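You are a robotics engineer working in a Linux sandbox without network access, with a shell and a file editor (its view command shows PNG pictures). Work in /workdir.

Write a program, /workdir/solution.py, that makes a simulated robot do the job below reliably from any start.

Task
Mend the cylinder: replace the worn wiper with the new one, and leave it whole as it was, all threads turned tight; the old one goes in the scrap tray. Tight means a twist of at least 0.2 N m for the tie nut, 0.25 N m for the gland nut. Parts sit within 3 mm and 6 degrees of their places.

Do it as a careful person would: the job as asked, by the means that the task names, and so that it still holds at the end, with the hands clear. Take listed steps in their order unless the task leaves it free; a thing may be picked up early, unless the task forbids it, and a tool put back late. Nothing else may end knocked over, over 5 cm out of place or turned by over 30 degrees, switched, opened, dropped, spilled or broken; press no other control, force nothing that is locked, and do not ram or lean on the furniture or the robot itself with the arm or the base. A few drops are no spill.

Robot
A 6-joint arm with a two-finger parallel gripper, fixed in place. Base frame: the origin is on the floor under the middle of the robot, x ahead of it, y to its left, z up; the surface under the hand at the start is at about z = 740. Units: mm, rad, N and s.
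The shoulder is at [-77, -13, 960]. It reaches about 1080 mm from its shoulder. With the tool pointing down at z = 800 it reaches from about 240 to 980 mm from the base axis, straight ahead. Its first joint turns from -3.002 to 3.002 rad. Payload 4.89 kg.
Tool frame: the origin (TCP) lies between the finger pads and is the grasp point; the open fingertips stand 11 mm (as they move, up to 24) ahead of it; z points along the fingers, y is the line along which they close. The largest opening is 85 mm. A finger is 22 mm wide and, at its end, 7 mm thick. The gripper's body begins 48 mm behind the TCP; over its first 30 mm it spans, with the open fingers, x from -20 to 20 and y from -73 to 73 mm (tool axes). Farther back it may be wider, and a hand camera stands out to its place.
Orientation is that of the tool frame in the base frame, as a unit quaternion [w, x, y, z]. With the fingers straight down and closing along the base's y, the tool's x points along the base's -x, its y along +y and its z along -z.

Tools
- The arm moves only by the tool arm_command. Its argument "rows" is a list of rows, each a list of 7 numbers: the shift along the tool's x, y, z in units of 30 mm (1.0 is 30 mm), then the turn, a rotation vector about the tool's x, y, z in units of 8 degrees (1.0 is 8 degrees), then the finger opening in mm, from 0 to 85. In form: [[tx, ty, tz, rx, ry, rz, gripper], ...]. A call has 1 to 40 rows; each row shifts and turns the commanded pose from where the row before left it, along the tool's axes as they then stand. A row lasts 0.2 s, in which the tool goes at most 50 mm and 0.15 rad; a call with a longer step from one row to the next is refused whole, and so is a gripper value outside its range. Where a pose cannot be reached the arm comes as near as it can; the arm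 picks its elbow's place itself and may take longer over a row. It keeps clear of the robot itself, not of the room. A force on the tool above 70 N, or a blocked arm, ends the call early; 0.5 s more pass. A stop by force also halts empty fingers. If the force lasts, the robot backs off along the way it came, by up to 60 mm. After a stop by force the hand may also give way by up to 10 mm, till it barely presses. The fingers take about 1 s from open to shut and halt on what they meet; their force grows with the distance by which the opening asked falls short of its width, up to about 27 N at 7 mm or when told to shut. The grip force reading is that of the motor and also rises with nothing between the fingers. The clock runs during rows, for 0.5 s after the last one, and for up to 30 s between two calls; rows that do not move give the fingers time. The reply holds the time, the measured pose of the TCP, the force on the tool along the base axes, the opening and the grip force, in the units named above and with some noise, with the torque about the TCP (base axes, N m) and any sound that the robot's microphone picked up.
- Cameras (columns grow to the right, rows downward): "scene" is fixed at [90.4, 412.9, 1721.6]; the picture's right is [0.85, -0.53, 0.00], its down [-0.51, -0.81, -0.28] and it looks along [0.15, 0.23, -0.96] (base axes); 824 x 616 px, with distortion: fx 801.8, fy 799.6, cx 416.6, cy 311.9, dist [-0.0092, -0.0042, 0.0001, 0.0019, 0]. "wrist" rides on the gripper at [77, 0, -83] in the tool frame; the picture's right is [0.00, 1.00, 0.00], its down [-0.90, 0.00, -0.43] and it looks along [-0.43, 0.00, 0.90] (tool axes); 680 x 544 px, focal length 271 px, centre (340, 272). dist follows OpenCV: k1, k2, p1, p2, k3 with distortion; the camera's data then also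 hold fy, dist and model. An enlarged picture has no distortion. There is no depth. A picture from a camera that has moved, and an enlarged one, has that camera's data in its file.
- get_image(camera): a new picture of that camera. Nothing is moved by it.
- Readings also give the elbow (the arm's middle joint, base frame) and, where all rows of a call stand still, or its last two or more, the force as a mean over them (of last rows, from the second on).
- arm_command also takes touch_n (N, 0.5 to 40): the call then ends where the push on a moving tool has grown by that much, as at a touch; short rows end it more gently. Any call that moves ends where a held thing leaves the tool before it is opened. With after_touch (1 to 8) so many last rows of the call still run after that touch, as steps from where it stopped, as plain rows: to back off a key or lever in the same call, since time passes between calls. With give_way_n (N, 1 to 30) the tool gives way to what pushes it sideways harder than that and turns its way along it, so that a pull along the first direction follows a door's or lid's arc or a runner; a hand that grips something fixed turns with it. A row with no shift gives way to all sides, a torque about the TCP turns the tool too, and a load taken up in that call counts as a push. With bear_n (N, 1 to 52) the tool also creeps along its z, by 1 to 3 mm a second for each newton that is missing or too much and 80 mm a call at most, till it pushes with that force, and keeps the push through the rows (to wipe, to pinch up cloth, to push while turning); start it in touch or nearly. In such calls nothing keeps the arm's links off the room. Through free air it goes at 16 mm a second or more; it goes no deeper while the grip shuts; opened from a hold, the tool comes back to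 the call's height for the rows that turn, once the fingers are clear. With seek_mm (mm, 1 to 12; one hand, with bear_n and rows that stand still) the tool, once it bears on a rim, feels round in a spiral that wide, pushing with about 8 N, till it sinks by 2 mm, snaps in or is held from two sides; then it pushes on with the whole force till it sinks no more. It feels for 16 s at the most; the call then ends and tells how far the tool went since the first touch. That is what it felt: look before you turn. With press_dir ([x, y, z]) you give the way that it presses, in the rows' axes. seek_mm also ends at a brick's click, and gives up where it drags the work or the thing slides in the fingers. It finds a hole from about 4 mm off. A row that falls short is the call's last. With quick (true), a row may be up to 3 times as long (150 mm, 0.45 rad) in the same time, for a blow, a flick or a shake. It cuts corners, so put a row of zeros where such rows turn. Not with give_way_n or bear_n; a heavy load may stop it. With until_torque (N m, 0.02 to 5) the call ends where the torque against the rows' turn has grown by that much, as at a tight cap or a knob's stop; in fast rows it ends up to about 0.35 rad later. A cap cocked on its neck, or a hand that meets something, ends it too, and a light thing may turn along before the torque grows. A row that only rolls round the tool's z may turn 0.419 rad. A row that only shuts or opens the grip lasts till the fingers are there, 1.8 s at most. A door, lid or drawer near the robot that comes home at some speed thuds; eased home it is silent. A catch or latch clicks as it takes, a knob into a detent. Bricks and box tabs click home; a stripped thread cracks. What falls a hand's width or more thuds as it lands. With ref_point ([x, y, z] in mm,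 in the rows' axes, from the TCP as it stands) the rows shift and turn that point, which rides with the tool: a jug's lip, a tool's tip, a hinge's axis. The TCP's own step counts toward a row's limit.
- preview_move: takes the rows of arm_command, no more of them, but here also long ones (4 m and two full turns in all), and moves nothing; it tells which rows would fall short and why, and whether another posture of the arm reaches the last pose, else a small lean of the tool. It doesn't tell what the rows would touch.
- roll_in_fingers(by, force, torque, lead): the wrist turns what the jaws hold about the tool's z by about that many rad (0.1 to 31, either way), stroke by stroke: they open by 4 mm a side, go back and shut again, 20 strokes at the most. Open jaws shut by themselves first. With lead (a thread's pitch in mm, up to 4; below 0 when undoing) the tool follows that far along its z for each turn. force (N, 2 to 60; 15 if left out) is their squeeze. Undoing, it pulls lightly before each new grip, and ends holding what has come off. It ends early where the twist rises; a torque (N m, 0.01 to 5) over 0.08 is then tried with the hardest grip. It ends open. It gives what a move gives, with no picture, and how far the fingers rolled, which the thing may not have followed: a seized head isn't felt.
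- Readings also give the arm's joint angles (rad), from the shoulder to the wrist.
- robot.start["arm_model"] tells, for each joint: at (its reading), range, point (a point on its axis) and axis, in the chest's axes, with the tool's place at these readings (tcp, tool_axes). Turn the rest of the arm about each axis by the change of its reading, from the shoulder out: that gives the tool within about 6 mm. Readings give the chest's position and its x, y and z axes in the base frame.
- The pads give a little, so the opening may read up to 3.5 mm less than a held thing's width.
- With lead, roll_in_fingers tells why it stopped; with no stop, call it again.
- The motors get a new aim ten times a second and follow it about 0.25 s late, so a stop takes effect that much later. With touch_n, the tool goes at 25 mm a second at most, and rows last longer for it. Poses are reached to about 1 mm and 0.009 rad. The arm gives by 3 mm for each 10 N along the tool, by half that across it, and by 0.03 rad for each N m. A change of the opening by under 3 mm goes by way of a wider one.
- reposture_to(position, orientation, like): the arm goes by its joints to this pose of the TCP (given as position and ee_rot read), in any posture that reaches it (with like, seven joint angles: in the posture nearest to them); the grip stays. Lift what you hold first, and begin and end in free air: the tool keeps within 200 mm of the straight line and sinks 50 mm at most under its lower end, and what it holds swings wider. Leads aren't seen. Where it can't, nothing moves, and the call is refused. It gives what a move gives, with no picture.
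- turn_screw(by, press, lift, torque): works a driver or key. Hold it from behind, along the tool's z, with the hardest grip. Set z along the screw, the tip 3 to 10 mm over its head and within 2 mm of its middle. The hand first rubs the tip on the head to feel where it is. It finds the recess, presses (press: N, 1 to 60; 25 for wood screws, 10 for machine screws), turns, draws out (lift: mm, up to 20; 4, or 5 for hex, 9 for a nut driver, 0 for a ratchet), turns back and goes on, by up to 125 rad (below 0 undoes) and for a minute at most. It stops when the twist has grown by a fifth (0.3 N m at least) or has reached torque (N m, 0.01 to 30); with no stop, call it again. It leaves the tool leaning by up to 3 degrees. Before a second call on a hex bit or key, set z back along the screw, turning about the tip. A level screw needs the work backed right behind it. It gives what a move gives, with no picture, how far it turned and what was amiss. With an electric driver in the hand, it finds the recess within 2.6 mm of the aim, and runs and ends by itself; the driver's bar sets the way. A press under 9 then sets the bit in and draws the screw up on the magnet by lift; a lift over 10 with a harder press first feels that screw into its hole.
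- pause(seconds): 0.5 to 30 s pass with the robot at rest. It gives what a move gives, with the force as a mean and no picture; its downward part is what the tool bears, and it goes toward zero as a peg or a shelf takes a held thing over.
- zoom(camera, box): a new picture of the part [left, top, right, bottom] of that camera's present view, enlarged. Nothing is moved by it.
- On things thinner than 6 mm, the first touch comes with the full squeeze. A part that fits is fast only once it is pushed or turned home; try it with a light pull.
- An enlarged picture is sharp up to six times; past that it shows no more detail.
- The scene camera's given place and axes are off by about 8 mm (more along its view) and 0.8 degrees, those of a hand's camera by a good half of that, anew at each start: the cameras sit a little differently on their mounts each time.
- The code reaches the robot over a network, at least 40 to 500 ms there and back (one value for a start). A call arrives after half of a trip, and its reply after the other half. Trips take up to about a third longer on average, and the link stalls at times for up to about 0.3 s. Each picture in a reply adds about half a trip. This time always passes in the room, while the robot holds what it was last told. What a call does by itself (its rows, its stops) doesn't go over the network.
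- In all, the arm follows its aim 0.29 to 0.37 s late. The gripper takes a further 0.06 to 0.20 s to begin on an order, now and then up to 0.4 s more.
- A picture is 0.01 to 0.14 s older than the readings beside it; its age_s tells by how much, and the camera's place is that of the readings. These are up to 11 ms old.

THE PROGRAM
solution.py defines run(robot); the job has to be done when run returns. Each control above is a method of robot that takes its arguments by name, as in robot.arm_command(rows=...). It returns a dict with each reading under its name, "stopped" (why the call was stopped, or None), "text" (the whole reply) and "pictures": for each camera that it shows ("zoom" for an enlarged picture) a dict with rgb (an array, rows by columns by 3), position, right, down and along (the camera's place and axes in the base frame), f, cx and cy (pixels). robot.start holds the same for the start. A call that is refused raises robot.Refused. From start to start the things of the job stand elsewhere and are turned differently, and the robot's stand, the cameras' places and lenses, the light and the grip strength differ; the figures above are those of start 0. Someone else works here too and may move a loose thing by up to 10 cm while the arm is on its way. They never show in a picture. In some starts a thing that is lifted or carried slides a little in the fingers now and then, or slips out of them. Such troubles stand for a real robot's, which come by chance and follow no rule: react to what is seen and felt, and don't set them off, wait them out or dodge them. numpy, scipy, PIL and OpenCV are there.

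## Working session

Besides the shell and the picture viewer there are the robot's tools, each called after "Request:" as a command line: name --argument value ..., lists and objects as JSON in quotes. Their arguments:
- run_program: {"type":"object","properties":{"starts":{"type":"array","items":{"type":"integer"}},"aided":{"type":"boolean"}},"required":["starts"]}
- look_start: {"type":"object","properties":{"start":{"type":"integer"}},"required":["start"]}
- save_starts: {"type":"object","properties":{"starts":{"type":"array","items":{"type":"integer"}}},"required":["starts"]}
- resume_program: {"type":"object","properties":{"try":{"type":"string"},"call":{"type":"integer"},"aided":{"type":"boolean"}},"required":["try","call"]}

Start 0 reads:
clock: 0.0
position: [-116.4, 430.5, 1072.5]
ee_rot: [-0.001, 0.0, 1.0, -0.001]
force: [0.4, 0.8, 0.0]
moment: [-0.01, -0.02, 0.01]
grip_width: 85.4
grip_force: 0.1
joint angles: [1.667, -0.094, 0.0, 1.841, 1.745, 1.569, 1.667]
elbow: [58.0, -41.5, 1381.2]
chest position: [0.2, 0.0, 960.1]
chest axes: [[1.0, -0.0002, 0.0], [0.0002, 1.0, 0.0], [0.0, 0.0, 1.0]]
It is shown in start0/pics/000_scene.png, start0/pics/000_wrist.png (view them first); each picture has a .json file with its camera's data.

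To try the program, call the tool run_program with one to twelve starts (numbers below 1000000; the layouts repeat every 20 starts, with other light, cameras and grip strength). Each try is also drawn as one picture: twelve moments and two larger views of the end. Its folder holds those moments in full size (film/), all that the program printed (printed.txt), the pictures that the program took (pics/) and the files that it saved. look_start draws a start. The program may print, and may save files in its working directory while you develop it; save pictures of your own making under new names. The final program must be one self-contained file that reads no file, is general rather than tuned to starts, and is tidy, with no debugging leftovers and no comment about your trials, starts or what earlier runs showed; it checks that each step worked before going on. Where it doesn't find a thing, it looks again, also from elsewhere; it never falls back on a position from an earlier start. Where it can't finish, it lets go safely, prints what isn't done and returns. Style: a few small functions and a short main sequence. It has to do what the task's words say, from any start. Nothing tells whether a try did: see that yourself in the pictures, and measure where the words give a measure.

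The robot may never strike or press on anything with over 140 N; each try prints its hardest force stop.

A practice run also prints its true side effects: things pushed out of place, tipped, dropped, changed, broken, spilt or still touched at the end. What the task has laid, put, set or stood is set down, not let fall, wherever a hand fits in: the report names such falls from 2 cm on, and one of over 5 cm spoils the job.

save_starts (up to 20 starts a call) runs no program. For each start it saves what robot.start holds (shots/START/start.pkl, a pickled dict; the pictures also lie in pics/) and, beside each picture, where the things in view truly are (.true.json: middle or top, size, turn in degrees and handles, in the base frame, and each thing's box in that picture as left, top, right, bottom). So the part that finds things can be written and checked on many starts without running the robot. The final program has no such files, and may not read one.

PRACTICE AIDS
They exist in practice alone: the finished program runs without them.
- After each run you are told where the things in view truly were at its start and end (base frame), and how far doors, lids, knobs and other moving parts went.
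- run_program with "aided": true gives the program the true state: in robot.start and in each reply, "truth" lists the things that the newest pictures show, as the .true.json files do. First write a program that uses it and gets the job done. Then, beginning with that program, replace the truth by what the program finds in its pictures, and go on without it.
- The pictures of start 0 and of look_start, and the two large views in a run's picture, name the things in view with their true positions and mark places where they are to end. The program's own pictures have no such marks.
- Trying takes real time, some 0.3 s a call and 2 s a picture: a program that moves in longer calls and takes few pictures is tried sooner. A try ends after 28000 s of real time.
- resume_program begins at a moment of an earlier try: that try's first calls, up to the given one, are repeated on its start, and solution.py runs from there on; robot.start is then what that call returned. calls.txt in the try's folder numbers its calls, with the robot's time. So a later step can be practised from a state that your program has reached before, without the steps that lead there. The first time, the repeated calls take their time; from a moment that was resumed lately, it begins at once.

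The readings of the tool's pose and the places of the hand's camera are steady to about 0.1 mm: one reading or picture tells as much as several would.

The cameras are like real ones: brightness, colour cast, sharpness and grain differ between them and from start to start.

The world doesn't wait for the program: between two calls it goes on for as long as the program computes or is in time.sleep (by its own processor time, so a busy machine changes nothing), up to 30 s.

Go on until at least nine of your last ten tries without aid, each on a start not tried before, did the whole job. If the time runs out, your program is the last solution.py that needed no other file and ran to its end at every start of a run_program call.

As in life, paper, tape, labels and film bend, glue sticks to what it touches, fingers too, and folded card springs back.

```bash
cd /workdir; ls -laR . | head -50; cat start0/pics/*.json; nproc; free -g; python3 -V
```

```text
.:
total 16
drwxr-xr-x  4 agent agent 4096 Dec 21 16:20 .
drwxr-xr-x 22 root  root  4096 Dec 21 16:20 ..
drwxr-xr-x  2 agent agent 4096 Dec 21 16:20 pics
drwxr-xr-x  3 agent agent 4096 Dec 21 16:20 start0

./pics:
total 8
drwxr-xr-x 2 agent agent 4096 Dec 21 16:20 .
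drwxr-xr-x 4 agent agent 4096 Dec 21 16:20 ..

./start0:
total 12
drwxr-xr-x 3 agent agent 4096 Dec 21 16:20 .
drwxr-xr-x 4 agent agent 4096 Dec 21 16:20 ..
drwxr-xr-x 2 agent agent 4096 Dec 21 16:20 pics

./start0/pics:
total 1024
drwxr-xr-x 2 agent agent   4096 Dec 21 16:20 .
drwxr-xr-x 3 agent agent   4096 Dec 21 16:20 ..
-rw-r--r-- 1 agent agent    273 Jan  1  1970 000_scene.json
-rw-r--r-- 1 agent agent 631230 Jan  1  1970 000_scene.png
-rw-r--r-- 1 agent agent    196 Jan  1  1970 000_wrist.json
-rw-r--r-- 1 agent agent 393576 Jan  1  1970 000_wrist.png
{"position": [90.4, 412.9, 1721.6], "right": [0.8455, -0.5339, 0.0], "down": [-0.5133, -0.8129, -0.275], "along": [0.1468, 0.2325, -0.9614], "f": 801.8, "cx": 416.6, "cy": 311.9, "fy": 799.6, "dist": [-0.0092, -0.0042, 0.0001, 0.0019, 0], "model": "radial", "age_s": 0.049}{"position": [-194.0, 430.7, 1155.2], "right": [-0.0005, 1.0, -0.0025], "down": [0.9034, 0.0016, 0.4287], "along": [0.4287, -0.0021, -0.9034], "f": 271.0, "cx": 340.0, "cy": 272.0, "age_s": 0.016}2
               total        used        free      shared  buff/cache   available
Mem:               3           0           3           0           0           3
Swap:              0           0           0
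Python 3.13.15
```

View /workdir/start0/pics/000_scene.png

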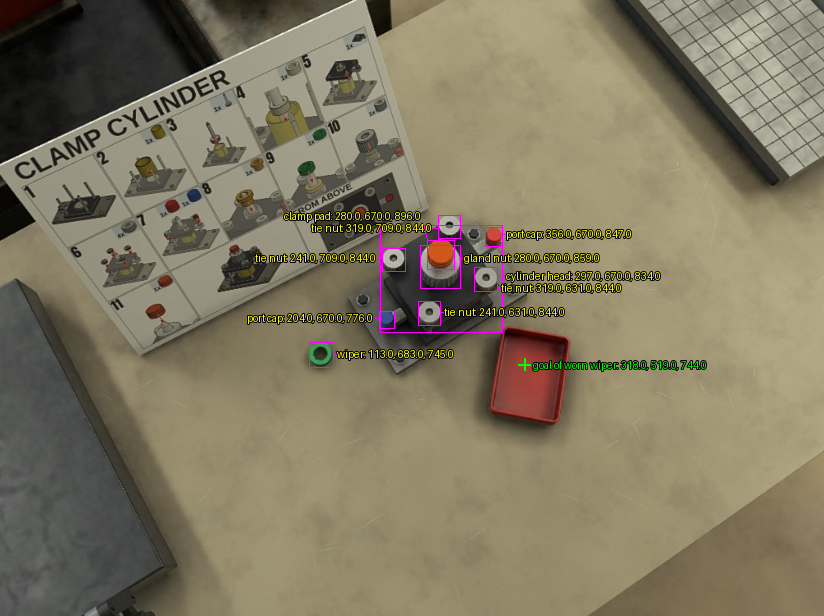

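View /workdir/start0/pics/000_wrist.png

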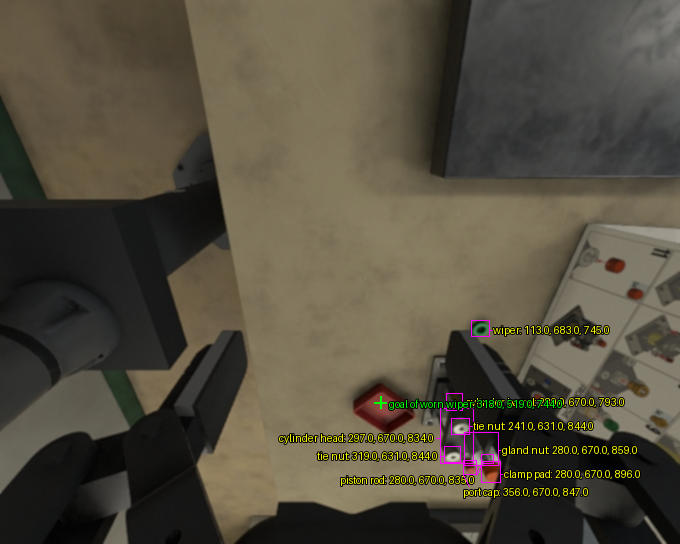

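Request:
save_starts --starts '[0,1,2,3,4,5,6,7,8,9,10,11,12,13,14,15,16,17,18,19]'

```text
shots/0: start.pkl, pics/000_scene.true.json, pics/000_wrist.true.json
shots/1: start.pkl, pics/000_scene.true.json, pics/000_wrist.true.json
shots/2: start.pkl, pics/000_scene.true.json, pics/000_wrist.true.json
shots/3: start.pkl, pics/000_scene.true.json, pics/000_wrist.true.json
shots/4: start.pkl, pics/000_scene.true.json, pics/000_wrist.true.json
shots/5: start.pkl, pics/000_scene.true.json, pics/000_wrist.true.json
shots/6: start.pkl, pics/000_scene.true.json, pics/000_wrist.true.json
shots/7: start.pkl, pics/000_scene.true.json, pics/000_wrist.true.json
shots/8: start.pkl, pics/000_scene.true.json, pics/000_wrist.true.json
shots/9: start.pkl, pics/000_scene.true.json, pics/000_wrist.true.json
shots/10: start.pkl, pics/000_scene.true.json, pics/000_wrist.true.json
shots/11: start.pkl, pics/000_scene.true.json, pics/000_wrist.true.json
shots/12: start.pkl, pics/000_scene.true.json, pics/000_wrist.true.json
shots/13: start.pkl, pics/000_scene.true.json, pics/000_wrist.true.json
shots/14: start.pkl, pics/000_scene.true.json, pics/000_wrist.true.json
shots/15: start.pkl, pics/000_scene.true.json, pics/000_wrist.true.json
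shots/16: start.pkl, pics/000_scene.true.json, pics/000_wrist.true.json
shots/17: start.pkl, pics/000_scene.true.json, pics/000_wrist.true.json
shots/18: start.pkl, pics/000_scene.true.json, pics/000_wrist.true.json
shots/19: start.pkl, pics/000_scene.true.json, pics/000_wrist.true.json
```

```bash
cd /workdir; ls -R shots | head -30; cat shots/0/pics/*.true.json; python3 -c "
import pickle
d=pickle.load(open('shots/0/start.pkl','rb'))
for k,v in d.items():
    if k=='pictures':
        for c,p in v.items(): print(c,{a:(b if a!='rgb' else b.shape) for a,b in p.items()})
    else: print(k,repr(v))
"
```

```text
shots:
0
1
10
11
12
13
14
15
16
17
18
19
2
3
4
5
6
7
8
9

shots/0:
pics
start.pkl

shots/0/pics:
000_scene.json
000_scene.png
000_scene.true.json
{"time_s": 0.0, "things": [{"name": "cylinder barrel", "centre": [280.0, 670.0, 793.0], "size": [58.0, 58.0, 55.0], "yaw": 0.0, "tilt": 0, "foot_top_z": [766.0, 821.0]}, {"name": "piston rod", "centre": [280.0, 670.0, 835.0], "size": [49.0, 49.0, 125.0], "yaw": 0.0, "tilt": 0, "foot_top_z": [772.0, 897.0]}, {"name": "cylinder head", "centre": [297.0, 670.0, 834.0], "size": [136.0, 102.0, 34.0], "yaw": 0.0, "tilt": 0, "foot_top_z": [817.0, 851.0], "box": [380, 225, 502, 332]}, {"name": "wiper", "centre": [113.0, 683.0, 745.0], "size": [29.0, 29.0, 11.0], "yaw": 27.0, "tilt": 0, "foot_top_z": [740.0, 751.0], "box": [309, 342, 333, 367]}, {"name": "tie nut", "centre": [241.0, 631.0, 844.0], "size": [26.0, 26.0, 15.0], "yaw": 0.0, "tilt": 0, "foot_top_z": [837.0, 852.0], "box": [418, 301, 440, 325]}, {"name": "tie nut", "centre": [241.0, 709.0, 844.0], "size": [26.0, 26.0, 15.0], "yaw": 0.0, "tilt": 0, "foot_top_z": [837.0, 852.0], "box": [382, 248, 405, 271]}, {"name": "tie nut", "centre": [319.0, 631.0, 844.0], "size": [26.0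, 26.0, 15.0], "yaw": 0.0, "tilt": 0, "foot_top_z": [837.0, 852.0], "box": [474, 267, 497, 291]}, {"name": "tie nut", "centre": [319.0, 709.0, 844.0], "size": [26.0, 26.0, 15.0], "yaw": 0.0, "tilt": 0, "foot_top_z": [837.0, 852.0], "box": [438, 215, 460, 238]}, {"name": "port cap", "centre": [204.0, 670.0, 776.0], "size": [19.0, 19.0, 14.0], "yaw": 0.0, "tilt": 0, "foot_top_z": [769.0, 784.0], "box": [379, 311, 394, 328]}, {"name": "port cap", "centre": [356.0, 670.0, 847.0], "size": [19.0, 19.0, 14.0], "yaw": 0.0, "tilt": 0, "foot_top_z": [840.0, 855.0], "box": [485, 227, 502, 246]}, {"name": "gland nut", "centre": [280.0, 670.0, 859.0], "size": [46.0, 46.0, 32.0], "yaw": 0.0, "tilt": 0, "foot_top_z": [843.0, 875.0], "box": [420, 245, 460, 288]}, {"name": "clamp pad", "centre": [280.0, 670.0, 896.0], "size": [30.0, 30.0, 16.0], "yaw": 0.0, "tilt": 0, "foot_top_z": [888.0, 905.0], "box": [427, 240, 454, 269]}, {"name": "scrap", "top": [318.0, 519.0, 744.0], "size": [104.0, 79.0], "yaw": 47.0}]}{"time_s": 0.0, "things": [{"name": "cylinder barrel", "centre": [280.0, 670.0, 793.0], "size": [58.0, 58.0, 55.0], "yaw": 0.0, "tilt": 0, "foot_top_z": [766.0, 821.0], "box": [446, 393, 462, 410]}, {"name": "piston rod", "centre": [280.0, 670.0, 835.0], "size": [49.0, 49.0, 125.0], "yaw": 0.0, "tilt": 0, "foot_top_z": [772.0, 897.0], "box": [481, 454, 493, 463]}, {"name": "cylinder head", "centre": [297.0, 670.0, 834.0], "size": [136.0, 102.0, 34.0], "yaw": 0.0, "tilt": 0, "foot_top_z": [817.0, 851.0], "box": [440, 408, 473, 463]}, {"name": "wiper", "centre": [113.0, 683.0, 745.0], "size": [29.0, 29.0, 11.0], "yaw": 27.0, "tilt": 0, "foot_top_z": [740.0, 751.0], "box": [471, 320, 489, 336]}, {"name": "tie nut", "centre": [241.0, 631.0, 844.0], "size": [26.0, 26.0, 15.0], "yaw": 0.0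, "tilt": 0, "foot_top_z": [837.0, 852.0], "box": [451, 418, 469, 434]}, {"name": "tie nut", "centre": [241.0, 709.0, 844.0], "size": [26.0, 26.0, 15.0], "yaw": 0.0, "tilt": 0, "foot_top_z": [837.0, 852.0]}, {"name": "tie nut", "centre": [319.0, 631.0, 844.0], "size": [26.0, 26.0, 15.0], "yaw": 0.0, "tilt": 0, "foot_top_z": [837.0, 852.0], "box": [444, 446, 460, 462]}, {"name": "tie nut", "centre": [319.0, 709.0, 844.0], "size": [26.0, 26.0, 15.0], "yaw": 0.0, "tilt": 0, "foot_top_z": [837.0, 852.0]}, {"name": "port cap", "centre": [204.0, 670.0, 776.0], "size": [19.0, 19.0, 14.0], "yaw": 0.0, "tilt": 0, "foot_top_z": [769.0, 784.0]}, {"name": "port cap", "centre": [356.0, 670.0, 847.0], "size": [19.0, 19.0, 14.0], "yaw": 0.0, "tilt": 0, "foot_top_z": [840.0, 855.0], "box": [463, 460, 476, 474]}, {"name": "gland nut", "centre": [280.0, 670.0, 859.0], "size": [46.0, 46.0, 32.0], "yaw": 0.0, "tilt": 0, "foot_top_z": [843.0, 875.0], "box": [464, 432, 498, 465]}, {"name": "clamp pad", "centre": [280.0, 670.0, 896.0], "size": [30.0, 30.0, 16.0], "yaw": 0.0, "tilt": 0, "foot_top_z": [888.0, 905.0], "box": [481, 461, 500, 482]}, {"name": "scrap", "top": [318.0, 519.0, 744.0], "size": [104.0, 79.0], "yaw": 47.0}]}stopped None
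text 'clock: 0.0\nposition: [-116.4, 430.5, 1072.5]\nee_rot: [-0.001, 0.0, 1.0, -0.001]\nforce: [0.4, 0.8, 0.0]\nmoment: [-0.01, -0.02, 0.01]\ngrip_width: 85.4\ngrip_force: 0.1\njoint angles: [1.667, -0.094, 0.0, 1.841, 1.745, 1.569, 1.667]\nelbow: [58.0, -41.5, 1381.2]\nchest position: [0.2, 0.0, 960.1]\nchest axes: [[1.0, -0.0002, 0.0], [0.0002, 1.0, 0.0], [0.0, 0.0, 1.0]]'
clock 0.0
position [-116.4, 430.5, 1072.5]
ee_rot [-0.001, 0.0, 1.0, -0.001]
force [0.4, 0.8, 0.0]
moment [-0.01, -0.02, 0.01]
grip_width 85.4
grip_force 0.1
joint angles [1.667, -0.094, 0.0, 1.841, 1.745, 1.569, 1.667]
elbow [58.0, -41.5, 1381.2]
chest position [0.2, 0.0, 960.1]
chest axes [[1.0, -0.0002, 0.0], [0.0002, 1.0, 0.0], [0.0, 0.0, 1.0]]
scene {'position': array([  90.4,  412.9, 1721.6]), 'right': array([ 0.8455, -0.5339,  0.    ]), 'down': array([-0.5133, -0.8129, -0.275 ]), 'along': array([ 0.1468,  0.2325, -0.9614]), 'f': 801.8, 'cx': 416.6, 'cy': 311.9, 'fy': 799.6, 'dist': array([-0.0092, -0.0042,  0.0001,  0.0019,  0.    ]), 'model': 'radial', 'age_s': 0.049, 'rgb': (616, 824, 3)}
wrist {'position': array([-194. ,  430.7, 1155.2]), 'right': array([-5.0e-04,  1.0e+00, -2.5e-03]), 'down': array([0.9034, 0.0016, 0.4287]), 'along': array([ 0.4287, -0.0021, -0.9034]), 'f': 271.0, 'cx': 340.0, 'cy': 272.0, 'age_s': 0.016, 'rgb': (544, 680, 3)}
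arm_model {'at': [1.66714, -0.09477, 0.0, 1.84097, 1.74498, 1.56957, 1.66644], 'range': [[-2.96706, 2.96706], [-1.65806, 1.95477], [0.0, 0.0], [0.03491, 2.86234], [-1.15192, 4.76475], [-2.96706, 2.96706], [-3.05433, 3.05433]], 'point': [[60.0, 0.0, 0.0], [-77.4, -13.3, 0.0], [-77.4, -13.3, 0.0], [56.9, -40.7, 423.1], [19.8, 343.5, 354.7], [-106.6, 331.2, 354.7], [-116.3, 430.7, 254.6]], 'axis': [[0.0, 0.0, 1.0], [-0.9954, -0.0962, 0.0], [0.0, 0.0, 0.0], [-0.9954, -0.0962, 0.0], [0.9954, 0.0962, 0.0], [0.0962, -0.9954, 0.0012], [-0.0011, -0.0013, -1.0]], 'slides': [False, False, False, False, False, False, False], 'tcp': [-116.5, 430.5, 112.5], 'tool_axes': [[-1.0, -0.0006, 0.0011], [-0.0006, 1.0, -0.0013], [-0.0011, -0.0013, -1.0]]}
```

```bash
cd /workdir; python3 -c "
import pickle,json,numpy as np
from PIL import Image
ims=[]
for s in range(20):
    d=pickle.load(open(f'shots/{s}/start.pkl','rb'))
    t=json.load(open(f'shots/{s}/pics/000_scene.true.json'))['things']
    print(s,d['position'],d['ee_rot'],d['joint angles'],d['chest position'],d['scene']['position'],d['scene']['along'],d['scene']['f'],d['scene']['rgb'].shape,d['wrist']['f'],d['wrist']['rgb'].shape, d['wrist'].get('dist'))
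    for x in t:
        print('    ',x['name'],x.get('centre',x.get('top')),x['size'],x['yaw'],x.get('foot_top_z'))
    ims.append(d['scene']['rgb'])
" > all.txt; grep -v '^ ' all.txt; grep -E '^[0-9]|wiper|gland|scrap|pad|head' all.txt | cut -c1-110
```

```text
Traceback (most recent call last):
  File "<string>", line 8, in <module>
    print(s,d['position'],d['ee_rot'],d['joint angles'],d['chest position'],d['scene']['position'],d['scene']['along'],d['scene']['f'],d['scene']['rgb'].shape,d['wrist']['f'],d['wrist']['rgb'].shape, d['wrist'].get('dist'))
                                                                            ~^^^^^^^^^
KeyError: 'scene'
```

```bash
cd /workdir; mkdir -p v; python3 -c "
import pickle,json,numpy as np,cv2
from PIL import Image
for k in range(2):
    W=Image.new('RGB',(4*500,3*374))
    for i in range(10):
        s=k*10+i
        d=pickle.load(open(f'shots/{s}/start.pkl','rb'))
        W.paste(Image.fromarray(d['scene']['rgb']).resize((500,374),Image.LANCZOS),((i%4)*500,(i//4)*374))
    W.save(f'v/sheet{k}.png')
"
```

```text
Traceback (most recent call last):
  File "<string>", line 9, in <module>
    W.paste(Image.fromarray(d['scene']['rgb']).resize((500,374),Image.LANCZOS),((i%4)*500,(i//4)*374))
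                            ~^^^^^^^^^
KeyError: 'scene'
```

View /workdir/v/sheet0.png

```text
The path /workdir/v/sheet0.png does not exist. Please provide a valid path.
```

View /workdir/v/sheet1.png

```text
The path /workdir/v/sheet1.png does not exist. Please provide a valid path.
```

```bash
cd /workdir; python3 -c "
import pickle,json,numpy as np
from PIL import Image
ims=[]
for s in range(20):
    d=pickle.load(open(f'shots/{s}/start.pkl','rb'))
    d.update(d['pictures'])
    t=json.load(open(f'shots/{s}/pics/000_scene.true.json'))['things']
    print(s,d['position'],d['ee_rot'],d['joint angles'],d['chest position'],d['scene']['position'],d['scene']['along'],d['scene']['f'],d['scene']['rgb'].shape,d['wrist']['f'],d['wrist']['rgb'].shape, d['wrist'].get('dist'))
    for x in t:
        print('    ',x['name'],x.get('centre',x.get('top')),x['size'],x['yaw'],x.get('foot_top_z'))
    ims.append(d['scene']['rgb'])
" > all.txt; grep -v '^ ' all.txt; grep -E '^[0-9]|wiper|gland|scrap|pad|head' all.txt | cut -c1-90
python3 -c "
import pickle,json,numpy as np,cv2
from PIL import Image
for k in range(2):
    W=Image.new('RGB',(4*500,3*374))
    for i in range(10):
        s=k*10+i
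        d=pickle.load(open(f'shots/{s}/start.pkl','rb'))['pictures']
        W.paste(Image.fromarray(d['scene']['rgb']).resize((500,374),Image.LANCZOS),((i%4)*500,(i//4)*374))
    W.save(f'v/sheet{k}.png')
"
```

```text
0 [-116.4, 430.5, 1072.5] [-0.001, 0.0, 1.0, -0.001] [1.667, -0.094, 0.0, 1.841, 1.745, 1.569, 1.667] [0.2, 0.0, 960.1] [  90.4  412.9 1721.6] [ 0.1468  0.2325 -0.9614] 801.8 (616, 824, 3) 271.0 (544, 680, 3) None
1 [621.2, -100.4, 1043.9] [0.0, 0.0, 1.0, 0.0] [-0.415, 0.173, 0.0, 1.635, 1.81, 1.571, -0.415] [-0.1, 0.2, 959.9] [ 603.3   25.4 1748.5] [ 0.0439  0.3224 -0.9456] 765.4 (616, 824, 3) 271.0 (544, 680, 3) None
2 [386.0, 486.2, 1068.4] [0.0, -0.001, 1.0, 0.0] [0.749, 0.197, 0.0, 1.543, 1.74, 1.571, 0.749] [-0.0, -0.1, 959.9] [ 526.3  153.2 1749.9] [ 0.2919  0.0843 -0.9527] 827.9 (616, 824, 3) 271.0 (544, 680, 3) None
3 [285.5, 443.4, 1120.9] [0.0, 0.0, 1.0, 0.0] [0.827, -0.03, 0.0, 1.656, 1.627, 1.571, 0.827] [0.0, -0.0, 959.9] [ 520.9  192.6 1787.8] [ 0.0984  0.2045 -0.9739] 693.6 (616, 824, 3) 271.0 (544, 680, 3) None
4 [174.1, 402.0, 1028.2] [0.0, 0.0, 1.0, 0.0] [0.967, -0.192, 0.0, 2.04, 1.847, 1.571, 0.967] [0.1, 0.1, 959.9] [ 289.2  350.7 1759.3] [ 0.4007  0.0015 -0.9162] 827.9 (616, 824, 3) 271.0 (544, 680, 3) None
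5 [538.8, -37.1, 1105.8] [0.0, 0.0, 1.0, 0.0] [-0.361, -0.07, 0.0, 1.733, 1.663, 1.571, -0.361] [0.2, 0.1, 959.8] [ 352.6  242.1 1725.6] [ 0.2768  0.0322 -0.9604] 741.2 (616, 824, 3) 271.0 (544, 680, 3) None
6 [474.6, -87.7, 1073.6] [0.0, 0.0, 1.0, 0.0] [-0.531, -0.202, 0.0, 1.929, 1.726, 1.571, -0.531] [-0.1, 0.0, 960.1] [ 594.2  -59.5 1723.5] [ 0.2261 -0.106  -0.9683] 827.9 (616, 824, 3) 271.0 (544, 680, 3) None
7 [521.2, 206.5, 1045.8] [0.0, 0.0, 1.0, 0.0] [0.152, 0.017, 0.0, 1.803, 1.82, 1.571, 0.152] [0.2, -0.0, 960.0] [ 494.3  152.1 1735.1] [ 0.2057  0.1873 -0.9605] 827.9 (616, 824, 3) 271.0 (544, 680, 3) None
8 [643.0, -34.3, 1074.6] [0.0, 0.0, 1.0, 0.0] [-0.291, 0.192, 0.0, 1.534, 1.726, 1.571, -0.291] [0.1, -0.1, 959.9] [ 702.3  -23.3 1672.2] [-0.0178  0.4152 -0.9096] 827.9 (616, 824, 3) 271.0 (544, 680, 3) None
9 [579.5, 157.2, 1132.0] [0.0, 0.0, 1.0, 0.0] [0.045, 0.08, 0.0, 1.517, 1.597, 1.571, 0.045] [-0.0, 0.0, 959.9] [ 131.  -921.8 1586.9] [ 0.4729  0.6636 -0.5797] 827.9 (616, 824, 3) 271.0 (544, 680, 3) None
10 [409.0, 415.5, 1094.9] [0.0, 0.0, 1.0, 0.0] [0.623, 0.086, 0.0, 1.604, 1.689, 1.571, 0.623] [0.1, 0.0, 959.8] [ 335.3  174.  1688.3] [ 0.4489 -0.0172 -0.8934] 827.9 (616, 824, 3) 271.0 (544, 680, 3) None
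11 [356.4, 479.3, 1042.5] [0.0, 0.0, 1.0, 0.0] [0.777, 0.159, 0.0, 1.658, 1.815, 1.571, 0.777] [0.1, -0.1, 960.1] [ 486.9   70.2 1658.1] [ 0.1814  0.2999 -0.9366] 703.5 (616, 824, 3) 271.0 (544, 680, 3) None
12 [354.5, 451.8, 1135.3] [0.0, 0.0, 1.0, 0.0] [0.742, 0.072, 0.0, 1.517, 1.588, 1.571, 0.742] [-0.1, -0.0, 960.0] [ 226.1  361.5 1631.2] [ 0.0451  0.3502 -0.9356] 827.9 (616, 824, 3) 271.0 (544, 680, 3) None
13 [320.1, 549.7, 1088.5] [0.0, 0.0, 1.0, 0.0] [0.906, 0.246, 0.0, 1.431, 1.677, 1.571, 0.906] [-0.1, -0.1, 960.1] [ -91.   471.9 1393.4] [ 0.8211 -0.131  -0.5556] 827.9 (616, 824, 3) 271.0 (544, 680, 3) None
14 [524.2, -52.2, 1036.1] [0.0, -0.001, 1.0, 0.0] [-0.403, -0.072, 0.0, 1.916, 1.845, 1.571, -0.405] [0.1, 0.1, 959.8] [ 503.5   40.5 1783.7] [ 0.2281  0.3839 -0.8948] 827.9 (616, 824, 3) 271.0 (544, 680, 3) None
15 [334.6, 406.1, 1119.6] [0.0, 0.0, 1.0, 0.0] [0.7, -0.047, 0.0, 1.676, 1.628, 1.571, 0.7] [0.1, 0.1, 959.8] [ 194.   693.1 1535.2] [ 0.6333 -0.3581 -0.6861] 827.9 (616, 824, 3) 271.0 (544, 680, 3) None
16 [463.2, -208.9, 1092.5] [0.0, 0.0, 1.0, -0.001] [-0.777, -0.131, 0.0, 1.822, 1.691, 1.573, -0.777] [0.0, -0.2, 960.0] [ 379.   -96.5 1704.8] [ 0.3703 -0.2642 -0.8906] 778.3 (616, 824, 3) 271.0 (544, 680, 3) None
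17 [82.6, 527.8, 1115.5] [0.0, 0.0, 1.0, 0.0] [1.272, 0.047, 0.0, 1.593, 1.641, 1.571, 1.272] [0.1, 0.1, 960.1] [ 312.3  255.  1638.7] [ 0.072   0.4029 -0.9124] 827.9 (616, 824, 3) 271.0 (544, 680, 3) None
18 [194.0, 395.3, 1113.1] [0.0, 0.0, 1.0, 0.0] [0.916, -0.229, 0.0, 1.848, 1.618, 1.571, 0.916] [0.0, 0.2, 960.0] [ 352.2  104.  1791.4] [ 0.3534  0.107  -0.9293] 827.9 (616, 824, 3) 271.0 (544, 680, 3) None
19 [521.9, 250.1, 1040.4] [0.0, 0.0, 1.0, 0.0] [0.239, 0.068, 0.0, 1.765, 1.834, 1.571, 0.237] [0.2, -0.0, 960.0] [ 468.2  -91.2 2052.6] [ 0.1302  0.2769 -0.952 ] 827.9 (616, 824, 3) 271.0 (544, 680, 3) None
0 [-116.4, 430.5, 1072.5] [-0.001, 0.0, 1.0, -0.001] [1.667, -0.094, 0.0, 1.841, 1.745, 1.
     cylinder head [297.0, 670.0, 834.0] [136.0, 102.0, 34.0] 0.0 [817.0, 851.0]
     wiper [113.0, 683.0, 745.0] [29.0, 29.0, 11.0] 27.0 [740.0, 751.0]
     gland nut [280.0, 670.0, 859.0] [46.0, 46.0, 32.0] 0.0 [843.0, 875.0]
     clamp pad [280.0, 670.0, 896.0] [30.0, 30.0, 16.0] 0.0 [888.0, 905.0]
     scrap [318.0, 519.0, 744.0] [104.0, 79.0] 47.0 None
1 [621.2, -100.4, 1043.9] [0.0, 0.0, 1.0, 0.0] [-0.415, 0.173, 0.0, 1.635, 1.81, 1.571, -0
     cylinder head [684.0, 405.0, 834.0] [136.0, 102.0, 34.0] -45.0 [817.0, 851.0]
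     wiper [810.0, 272.0, 745.0] [29.0, 29.0, 11.0] 29.0 [740.0, 751.0]
     gland nut [672.0, 417.0, 859.0] [46.0, 46.0, 32.0] -45.0 [843.0, 875.0]
     clamp pad [672.0, 417.0, 896.0] [30.0, 30.0, 16.0] -45.0 [888.0, 905.0]
     scrap [636.0, 217.0, 744.0] [104.0, 79.0] 25.0 None
     scrap tray [636.0, 217.0, 754.0] [110.0, 85.0, 28.0] 25.0 [740.0, 768.0]
2 [386.0, 486.2, 1068.4] [0.0, -0.001, 1.0, 0.0] [0.749, 0.197, 0.0, 1.543, 1.74, 1.571, 0
     cylinder head [754.0, 335.0, 834.0] [136.0, 102.0, 34.0] -45.0 [817.0, 851.0]
     wiper [696.0, 149.0, 745.0] [29.0, 29.0, 11.0] -157.0 [740.0, 751.0]
     gland nut [742.0, 347.0, 859.0] [46.0, 46.0, 32.0] -45.0 [843.0, 875.0]
     clamp pad [742.0, 347.0, 896.0] [30.0, 30.0, 16.0] -45.0 [888.0, 905.0]
     scrap [892.0, 132.0, 744.0] [104.0, 79.0] 82.0 None
3 [285.5, 443.4, 1120.9] [0.0, 0.0, 1.0, 0.0] [0.827, -0.03, 0.0, 1.656, 1.627, 1.571, 0.8
     cylinder head [790.0, 299.0, 834.0] [136.0, 102.0, 34.0] -45.0 [817.0, 851.0]
     wiper [623.0, 447.0, 745.0] [29.0, 29.0, 11.0] 61.0 [740.0, 751.0]
     gland nut [778.0, 311.0, 859.0] [46.0, 46.0, 32.0] -45.0 [843.0, 875.0]
     clamp pad [778.0, 311.0, 896.0] [30.0, 30.0, 16.0] -45.0 [888.0, 905.0]
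     scrap [936.0, 231.0, 744.0] [104.0, 79.0] 155.0 None
4 [174.1, 402.0, 1028.2] [0.0, 0.0, 1.0, 0.0] [0.967, -0.192, 0.0, 2.04, 1.847, 1.571, 0.9
     cylinder head [719.0, 370.0, 834.0] [136.0, 102.0, 34.0] -45.0 [817.0, 851.0]
     wiper [774.0, 495.0, 745.0] [29.0, 29.0, 11.0] 159.0 [740.0, 751.0]
     gland nut [707.0, 382.0, 859.0] [46.0, 46.0, 32.0] -45.0 [843.0, 875.0]
     clamp pad [707.0, 382.0, 896.0] [30.0, 30.0, 16.0] -45.0 [888.0, 905.0]
     scrap [587.0, 308.0, 744.0] [104.0, 79.0] -56.0 None
5 [538.8, -37.1, 1105.8] [0.0, 0.0, 1.0, 0.0] [-0.361, -0.07, 0.0, 1.733, 1.663, 1.571, -0
     cylinder head [578.0, 370.0, 834.0] [136.0, 102.0, 34.0] -45.0 [817.0, 851.0]
     wiper [576.0, 208.0, 745.0] [29.0, 29.0, 11.0] 60.0 [740.0, 751.0]
     gland nut [566.0, 382.0, 859.0] [46.0, 46.0, 32.0] -45.0 [843.0, 875.0]
     clamp pad [566.0, 382.0, 896.0] [30.0, 30.0, 16.0] -45.0 [888.0, 905.0]
     scrap [694.0, 143.0, 744.0] [104.0, 79.0] -151.0 None
     scrap tray [694.0, 143.0, 754.0] [110.0, 85.0, 28.0] -151.0 [740.0, 768.0]
6 [474.6, -87.7, 1073.6] [0.0, 0.0, 1.0, 0.0] [-0.531, -0.202, 0.0, 1.929, 1.726, 1.571, -
     cylinder head [820.0, -147.0, 834.0] [136.0, 102.0, 34.0] -90.0 [817.0, 851.0]
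     wiper [657.0, -179.0, 745.0] [29.0, 29.0, 11.0] -134.0 [740.0, 751.0]
     gland nut [820.0, -130.0, 859.0] [46.0, 46.0, 32.0] -90.0 [843.0, 875.0]
     clamp pad [820.0, -130.0, 896.0] [30.0, 30.0, 16.0] -90.0 [888.0, 905.0]
     scrap [851.0, -310.0, 744.0] [104.0, 79.0] 37.0 None
7 [521.2, 206.5, 1045.8] [0.0, 0.0, 1.0, 0.0] [0.152, 0.017, 0.0, 1.803, 1.82, 1.571, 0.15
     cylinder head [648.0, 370.0, 834.0] [136.0, 102.0, 34.0] -45.0 [817.0, 851.0]
     wiper [488.0, 363.0, 745.0] [29.0, 29.0, 11.0] 67.0 [740.0, 751.0]
     gland nut [636.0, 382.0, 859.0] [46.0, 46.0, 32.0] -45.0 [843.0, 875.0]
     clamp pad [636.0, 382.0, 896.0] [30.0, 30.0, 16.0] -45.0 [888.0, 905.0]
     scrap [577.0, 239.0, 744.0] [104.0, 79.0] -22.0 None
     scrap tray [577.0, 239.0, 754.0] [110.0, 85.0, 28.0] -22.0 [740.0, 768.0]
8 [643.0, -34.3, 1074.6] [0.0, 0.0, 1.0, 0.0] [-0.291, 0.192, 0.0, 1.534, 1.726, 1.571, -0
     cylinder head [719.0, 299.0, 834.0] [136.0, 102.0, 34.0] -45.0 [817.0, 851.0]
     wiper [640.0, 191.0, 745.0] [29.0, 29.0, 11.0] 176.0 [740.0, 751.0]
     gland nut [707.0, 311.0, 859.0] [46.0, 46.0, 32.0] -45.0 [843.0, 875.0]
     clamp pad [707.0, 311.0, 896.0] [30.0, 30.0, 16.0] -45.0 [888.0, 905.0]
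     scrap [869.0, 268.0, 744.0] [104.0, 79.0] 76.0 None
9 [579.5, 157.2, 1132.0] [0.0, 0.0, 1.0, 0.0] [0.045, 0.08, 0.0, 1.517, 1.597, 1.571, 0.04
     cylinder head [720.0, -197.0, 834.0] [136.0, 102.0, 34.0] -90.0 [817.0, 851.0]
     wiper [709.0, -413.0, 745.0] [29.0, 29.0, 11.0] -73.0 [740.0, 751.0]
     gland nut [720.0, -180.0, 859.0] [46.0, 46.0, 32.0] -90.0 [843.0, 875.0]
     clamp pad [720.0, -180.0, 896.0] [30.0, 30.0, 16.0] -90.0 [888.0, 905.0]
     scrap [789.0, -334.0, 744.0] [104.0, 79.0] 177.0 None
10 [409.0, 415.5, 1094.9] [0.0, 0.0, 1.0, 0.0] [0.623, 0.086, 0.0, 1.604, 1.689, 1.571, 0.
     cylinder head [719.0, 229.0, 834.0] [136.0, 102.0, 34.0] -45.0 [817.0, 851.0]
     wiper [829.0, 109.0, 745.0] [29.0, 29.0, 11.0] 167.0 [740.0, 751.0]
     gland nut [707.0, 241.0, 859.0] [46.0, 46.0, 32.0] -45.0 [843.0, 875.0]
     clamp pad [707.0, 241.0, 896.0] [30.0, 30.0, 16.0] -45.0 [888.0, 905.0]
     scrap [652.0, 118.0, 744.0] [104.0, 79.0] -77.0 None
11 [356.4, 479.3, 1042.5] [0.0, 0.0, 1.0, 0.0] [0.777, 0.159, 0.0, 1.658, 1.815, 1.571, 0.
     cylinder head [684.0, 405.0, 834.0] [136.0, 102.0, 34.0] -45.0 [817.0, 851.0]
     wiper [583.0, 521.0, 745.0] [29.0, 29.0, 11.0] -157.0 [740.0, 751.0]
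     gland nut [672.0, 417.0, 859.0] [46.0, 46.0, 32.0] -45.0 [843.0, 875.0]
     clamp pad [672.0, 417.0, 896.0] [30.0, 30.0, 16.0] -45.0 [888.0, 905.0]
     scrap [672.0, 246.0, 744.0] [104.0, 79.0] -171.0 None
12 [354.5, 451.8, 1135.3] [0.0, 0.0, 1.0, 0.0] [0.742, 0.072, 0.0, 1.517, 1.588, 1.571, 0.
     cylinder head [247.0, 670.0, 834.0] [136.0, 102.0, 34.0] 0.0 [817.0, 851.0]
     wiper [309.0, 525.0, 745.0] [29.0, 29.0, 11.0] 159.0 [740.0, 751.0]
     gland nut [230.0, 670.0, 859.0] [46.0, 46.0, 32.0] 0.0 [843.0, 875.0]
     clamp pad [230.0, 670.0, 896.0] [30.0, 30.0, 16.0] 0.0 [888.0, 905.0]
     scrap [391.0, 715.0, 744.0] [104.0, 79.0] -83.0 None
13 [320.1, 549.7, 1088.5] [0.0, 0.0, 1.0, 0.0] [0.906, 0.246, 0.0, 1.431, 1.677, 1.571, 0.
     cylinder head [613.0, 405.0, 834.0] [136.0, 102.0, 34.0] -45.0 [817.0, 851.0]
     wiper [502.0, 525.0, 745.0] [29.0, 29.0, 11.0] 91.0 [740.0, 751.0]
     gland nut [601.0, 417.0, 859.0] [46.0, 46.0, 32.0] -45.0 [843.0, 875.0]
     clamp pad [601.0, 417.0, 896.0] [30.0, 30.0, 16.0] -45.0 [888.0, 905.0]
     scrap [764.0, 297.0, 744.0] [104.0, 79.0] -45.0 None
14 [524.2, -52.2, 1036.1] [0.0, -0.001, 1.0, 0.0] [-0.403, -0.072, 0.0, 1.916, 1.845, 1.57
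     cylinder head [754.0, 405.0, 834.0] [136.0, 102.0, 34.0] -45.0 [817.0, 851.0]
     wiper [651.0, 278.0, 745.0] [29.0, 29.0, 11.0] 174.0 [740.0, 751.0]
     gland nut [742.0, 417.0, 859.0] [46.0, 46.0, 32.0] -45.0 [843.0, 875.0]
     clamp pad [742.0, 417.0, 896.0] [30.0, 30.0, 16.0] -45.0 [888.0, 905.0]
     scrap [887.0, 309.0, 744.0] [104.0, 79.0] -64.0 None
15 [334.6, 406.1, 1119.6] [0.0, 0.0, 1.0, 0.0] [0.7, -0.047, 0.0, 1.676, 1.628, 1.571, 0.7
     cylinder head [790.0, 370.0, 834.0] [136.0, 102.0, 34.0] -45.0 [817.0, 851.0]
     wiper [629.0, 433.0, 745.0] [29.0, 29.0, 11.0] 17.0 [740.0, 751.0]
     gland nut [778.0, 382.0, 859.0] [46.0, 46.0, 32.0] -45.0 [843.0, 875.0]
     clamp pad [778.0, 382.0, 896.0] [30.0, 30.0, 16.0] -45.0 [888.0, 905.0]
     scrap [940.0, 262.0, 744.0] [104.0, 79.0] -45.0 None
16 [463.2, -208.9, 1092.5] [0.0, 0.0, 1.0, -0.001] [-0.777, -0.131, 0.0, 1.822, 1.691, 1.5
     cylinder head [720.0, -247.0, 834.0] [136.0, 102.0, 34.0] -90.0 [817.0, 851.0]
     wiper [798.0, -332.0, 745.0] [29.0, 29.0, 11.0] -58.0 [740.0, 751.0]
     gland nut [720.0, -230.0, 859.0] [46.0, 46.0, 32.0] -90.0 [843.0, 875.0]
     clamp pad [720.0, -230.0, 896.0] [30.0, 30.0, 16.0] -90.0 [888.0, 905.0]
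     scrap [650.0, -489.0, 744.0] [104.0, 79.0] 95.0 None
17 [82.6, 527.8, 1115.5] [0.0, 0.0, 1.0, 0.0] [1.272, 0.047, 0.0, 1.593, 1.641, 1.571, 1.2
     cylinder head [247.0, 620.0, 834.0] [136.0, 102.0, 34.0] 0.0 [817.0, 851.0]
     wiper [370.0, 491.0, 745.0] [29.0, 29.0, 11.0] -125.0 [740.0, 751.0]
     gland nut [230.0, 620.0, 859.0] [46.0, 46.0, 32.0] 0.0 [843.0, 875.0]
     clamp pad [230.0, 620.0, 896.0] [30.0, 30.0, 16.0] 0.0 [888.0, 905.0]
     scrap [482.0, 581.0, 744.0] [104.0, 79.0] -133.0 None
18 [194.0, 395.3, 1113.1] [0.0, 0.0, 1.0, 0.0] [0.916, -0.229, 0.0, 1.848, 1.618, 1.571, 0
     cylinder head [719.0, 299.0, 834.0] [136.0, 102.0, 34.0] -45.0 [817.0, 851.0]
     wiper [880.0, 250.0, 745.0] [29.0, 29.0, 11.0] 55.0 [740.0, 751.0]
     gland nut [707.0, 311.0, 859.0] [46.0, 46.0, 32.0] -45.0 [843.0, 875.0]
     clamp pad [707.0, 311.0, 896.0] [30.0, 30.0, 16.0] -45.0 [888.0, 905.0]
     scrap [677.0, 105.0, 744.0] [104.0, 79.0] 115.0 None
19 [521.9, 250.1, 1040.4] [0.0, 0.0, 1.0, 0.0] [0.239, 0.068, 0.0, 1.765, 1.834, 1.571, 0.
     cylinder head [719.0, 299.0, 834.0] [136.0, 102.0, 34.0] -45.0 [817.0, 851.0]
     wiper [588.0, 277.0, 745.0] [29.0, 29.0, 11.0] 94.0 [740.0, 751.0]
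     gland nut [707.0, 311.0, 859.0] [46.0, 46.0, 32.0] -45.0 [843.0, 875.0]
     clamp pad [707.0, 311.0, 896.0] [30.0, 30.0, 16.0] -45.0 [888.0, 905.0]
     scrap [658.0, 134.0, 744.0] [104.0, 79.0] 54.0 None
     scrap tray [658.0, 134.0, 754.0] [110.0, 85.0, 28.0] 54.0 [740.0, 768.0]
```

View /workdir/v/sheet0.png

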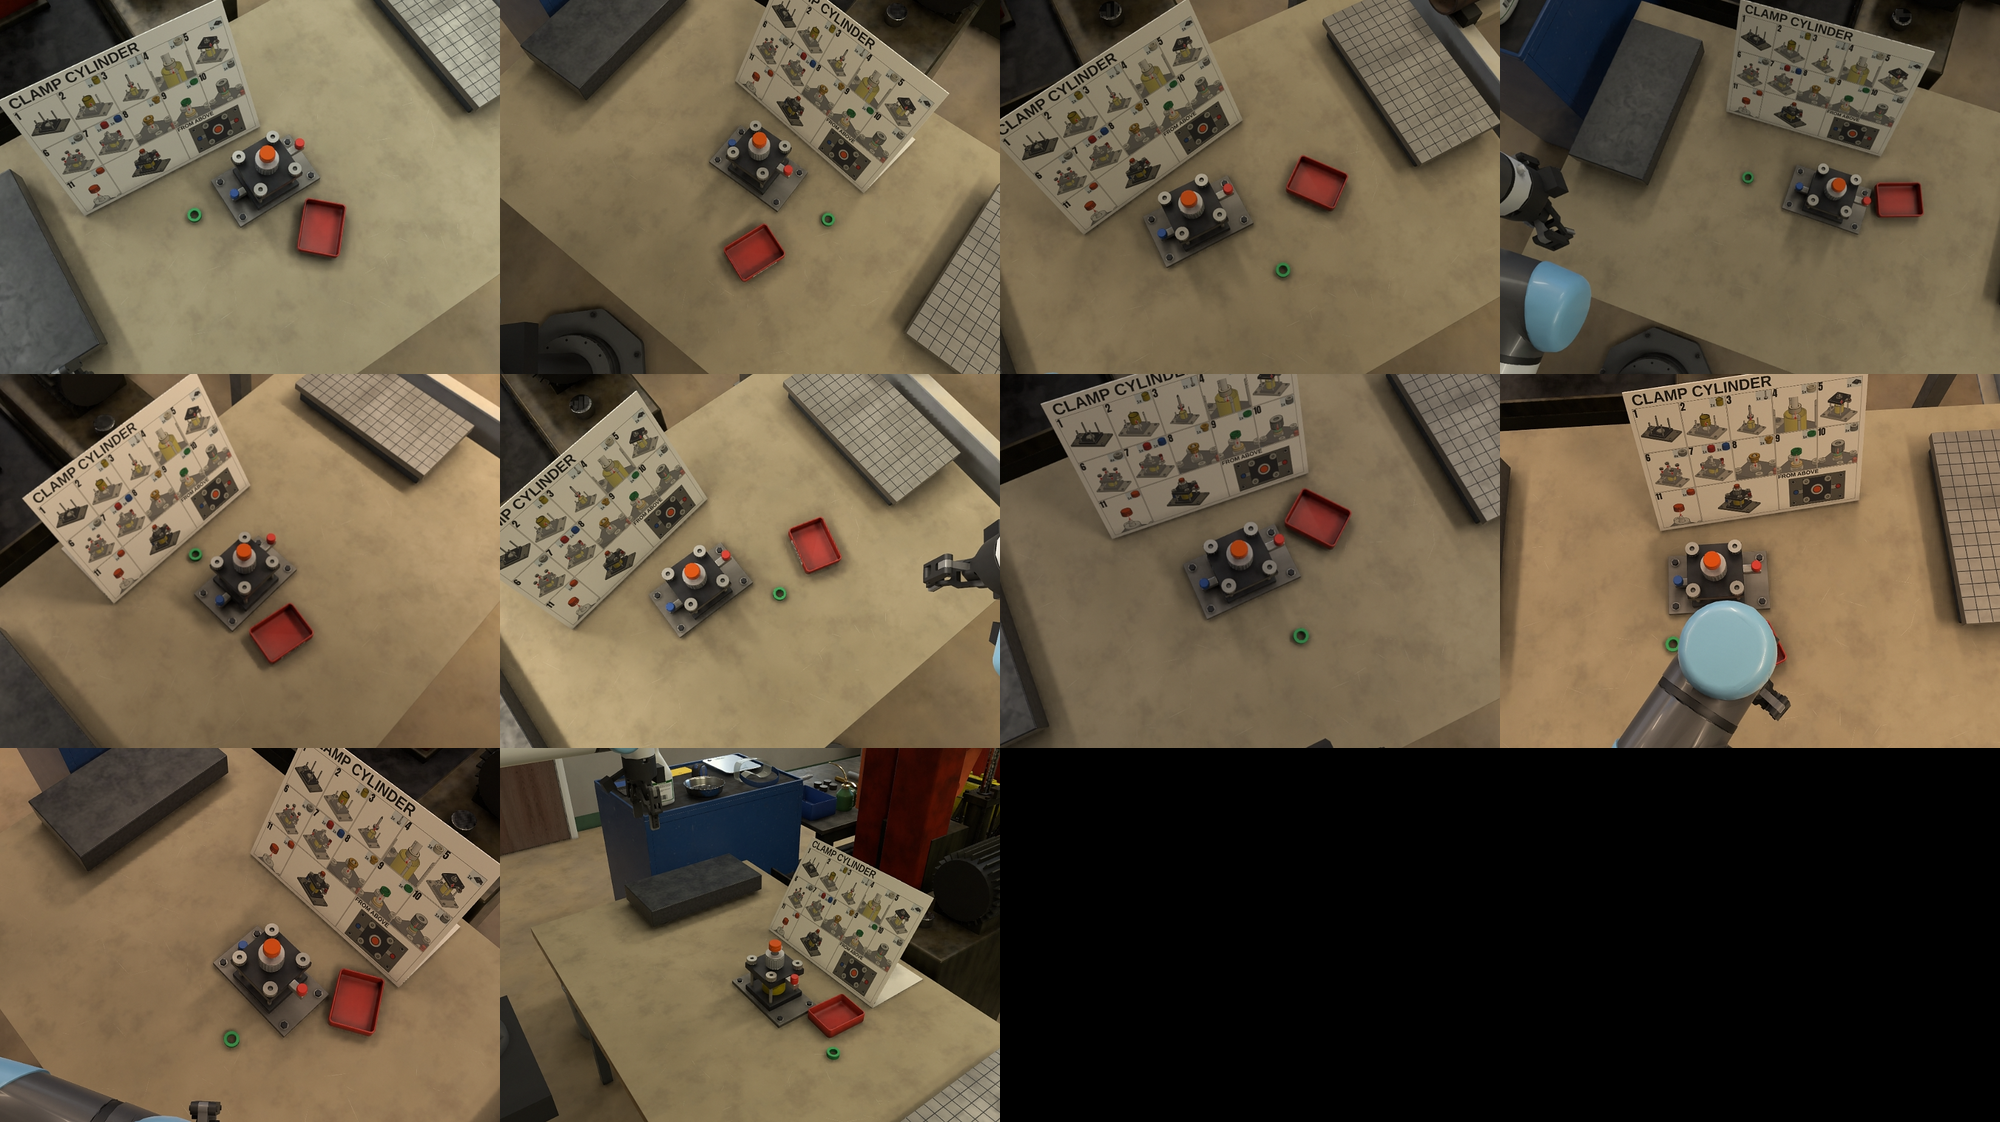

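View /workdir/v/sheet1.png

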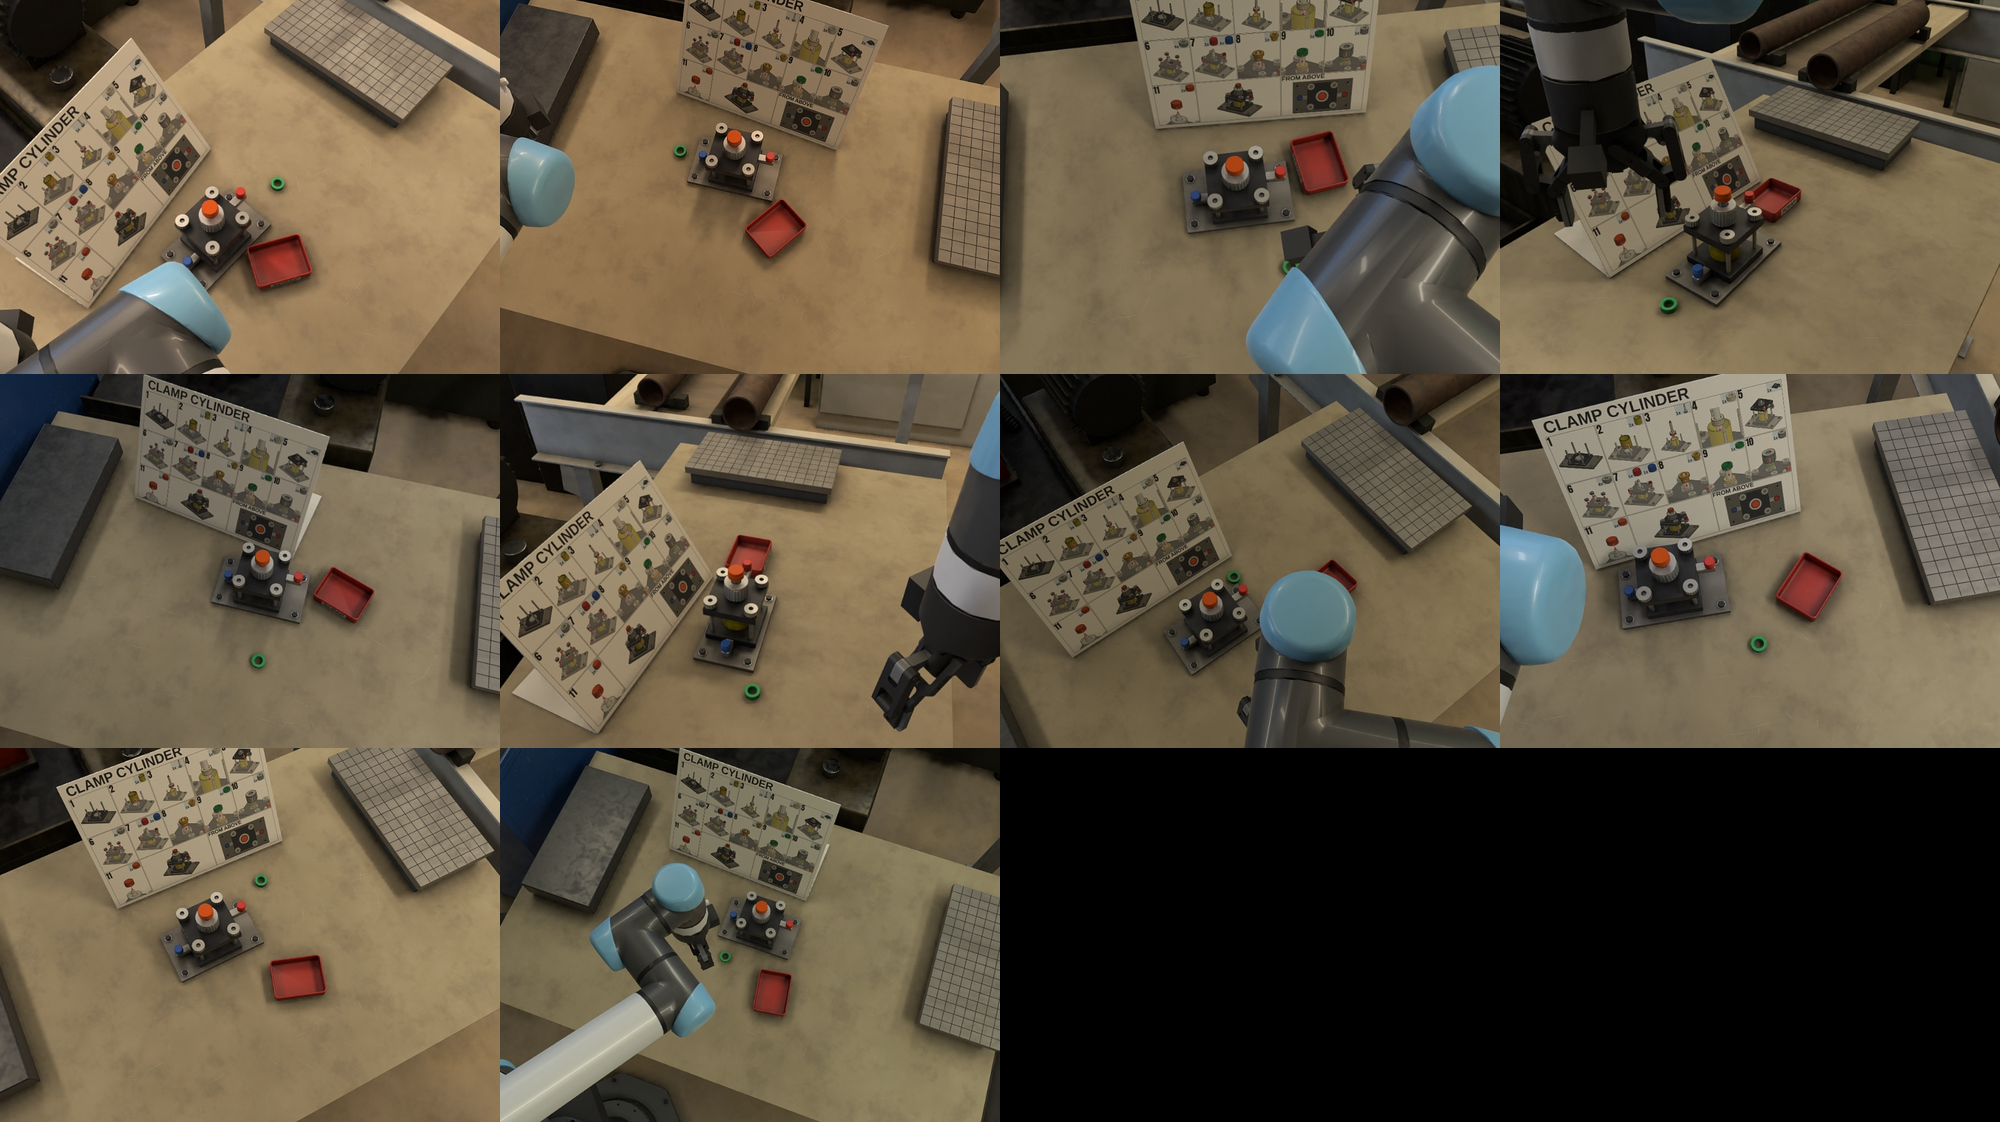

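```bash
cd /workdir; cat > solution.py <<'E'
def run(robot):
    for box in [[0,100,240,280],[150,40,390,220],[60,200,300,380],[200,130,440,310],[340,200,540,380],[290,330,350,380]]:
        r=robot.zoom(camera='scene',box=box)
        print(r['text'], {k:(v if k!='rgb' else v.shape) for k,v in r['pictures']['zoom'].items()})
    print([m for m in dir(robot)])
E
```

```text
(no output)
```

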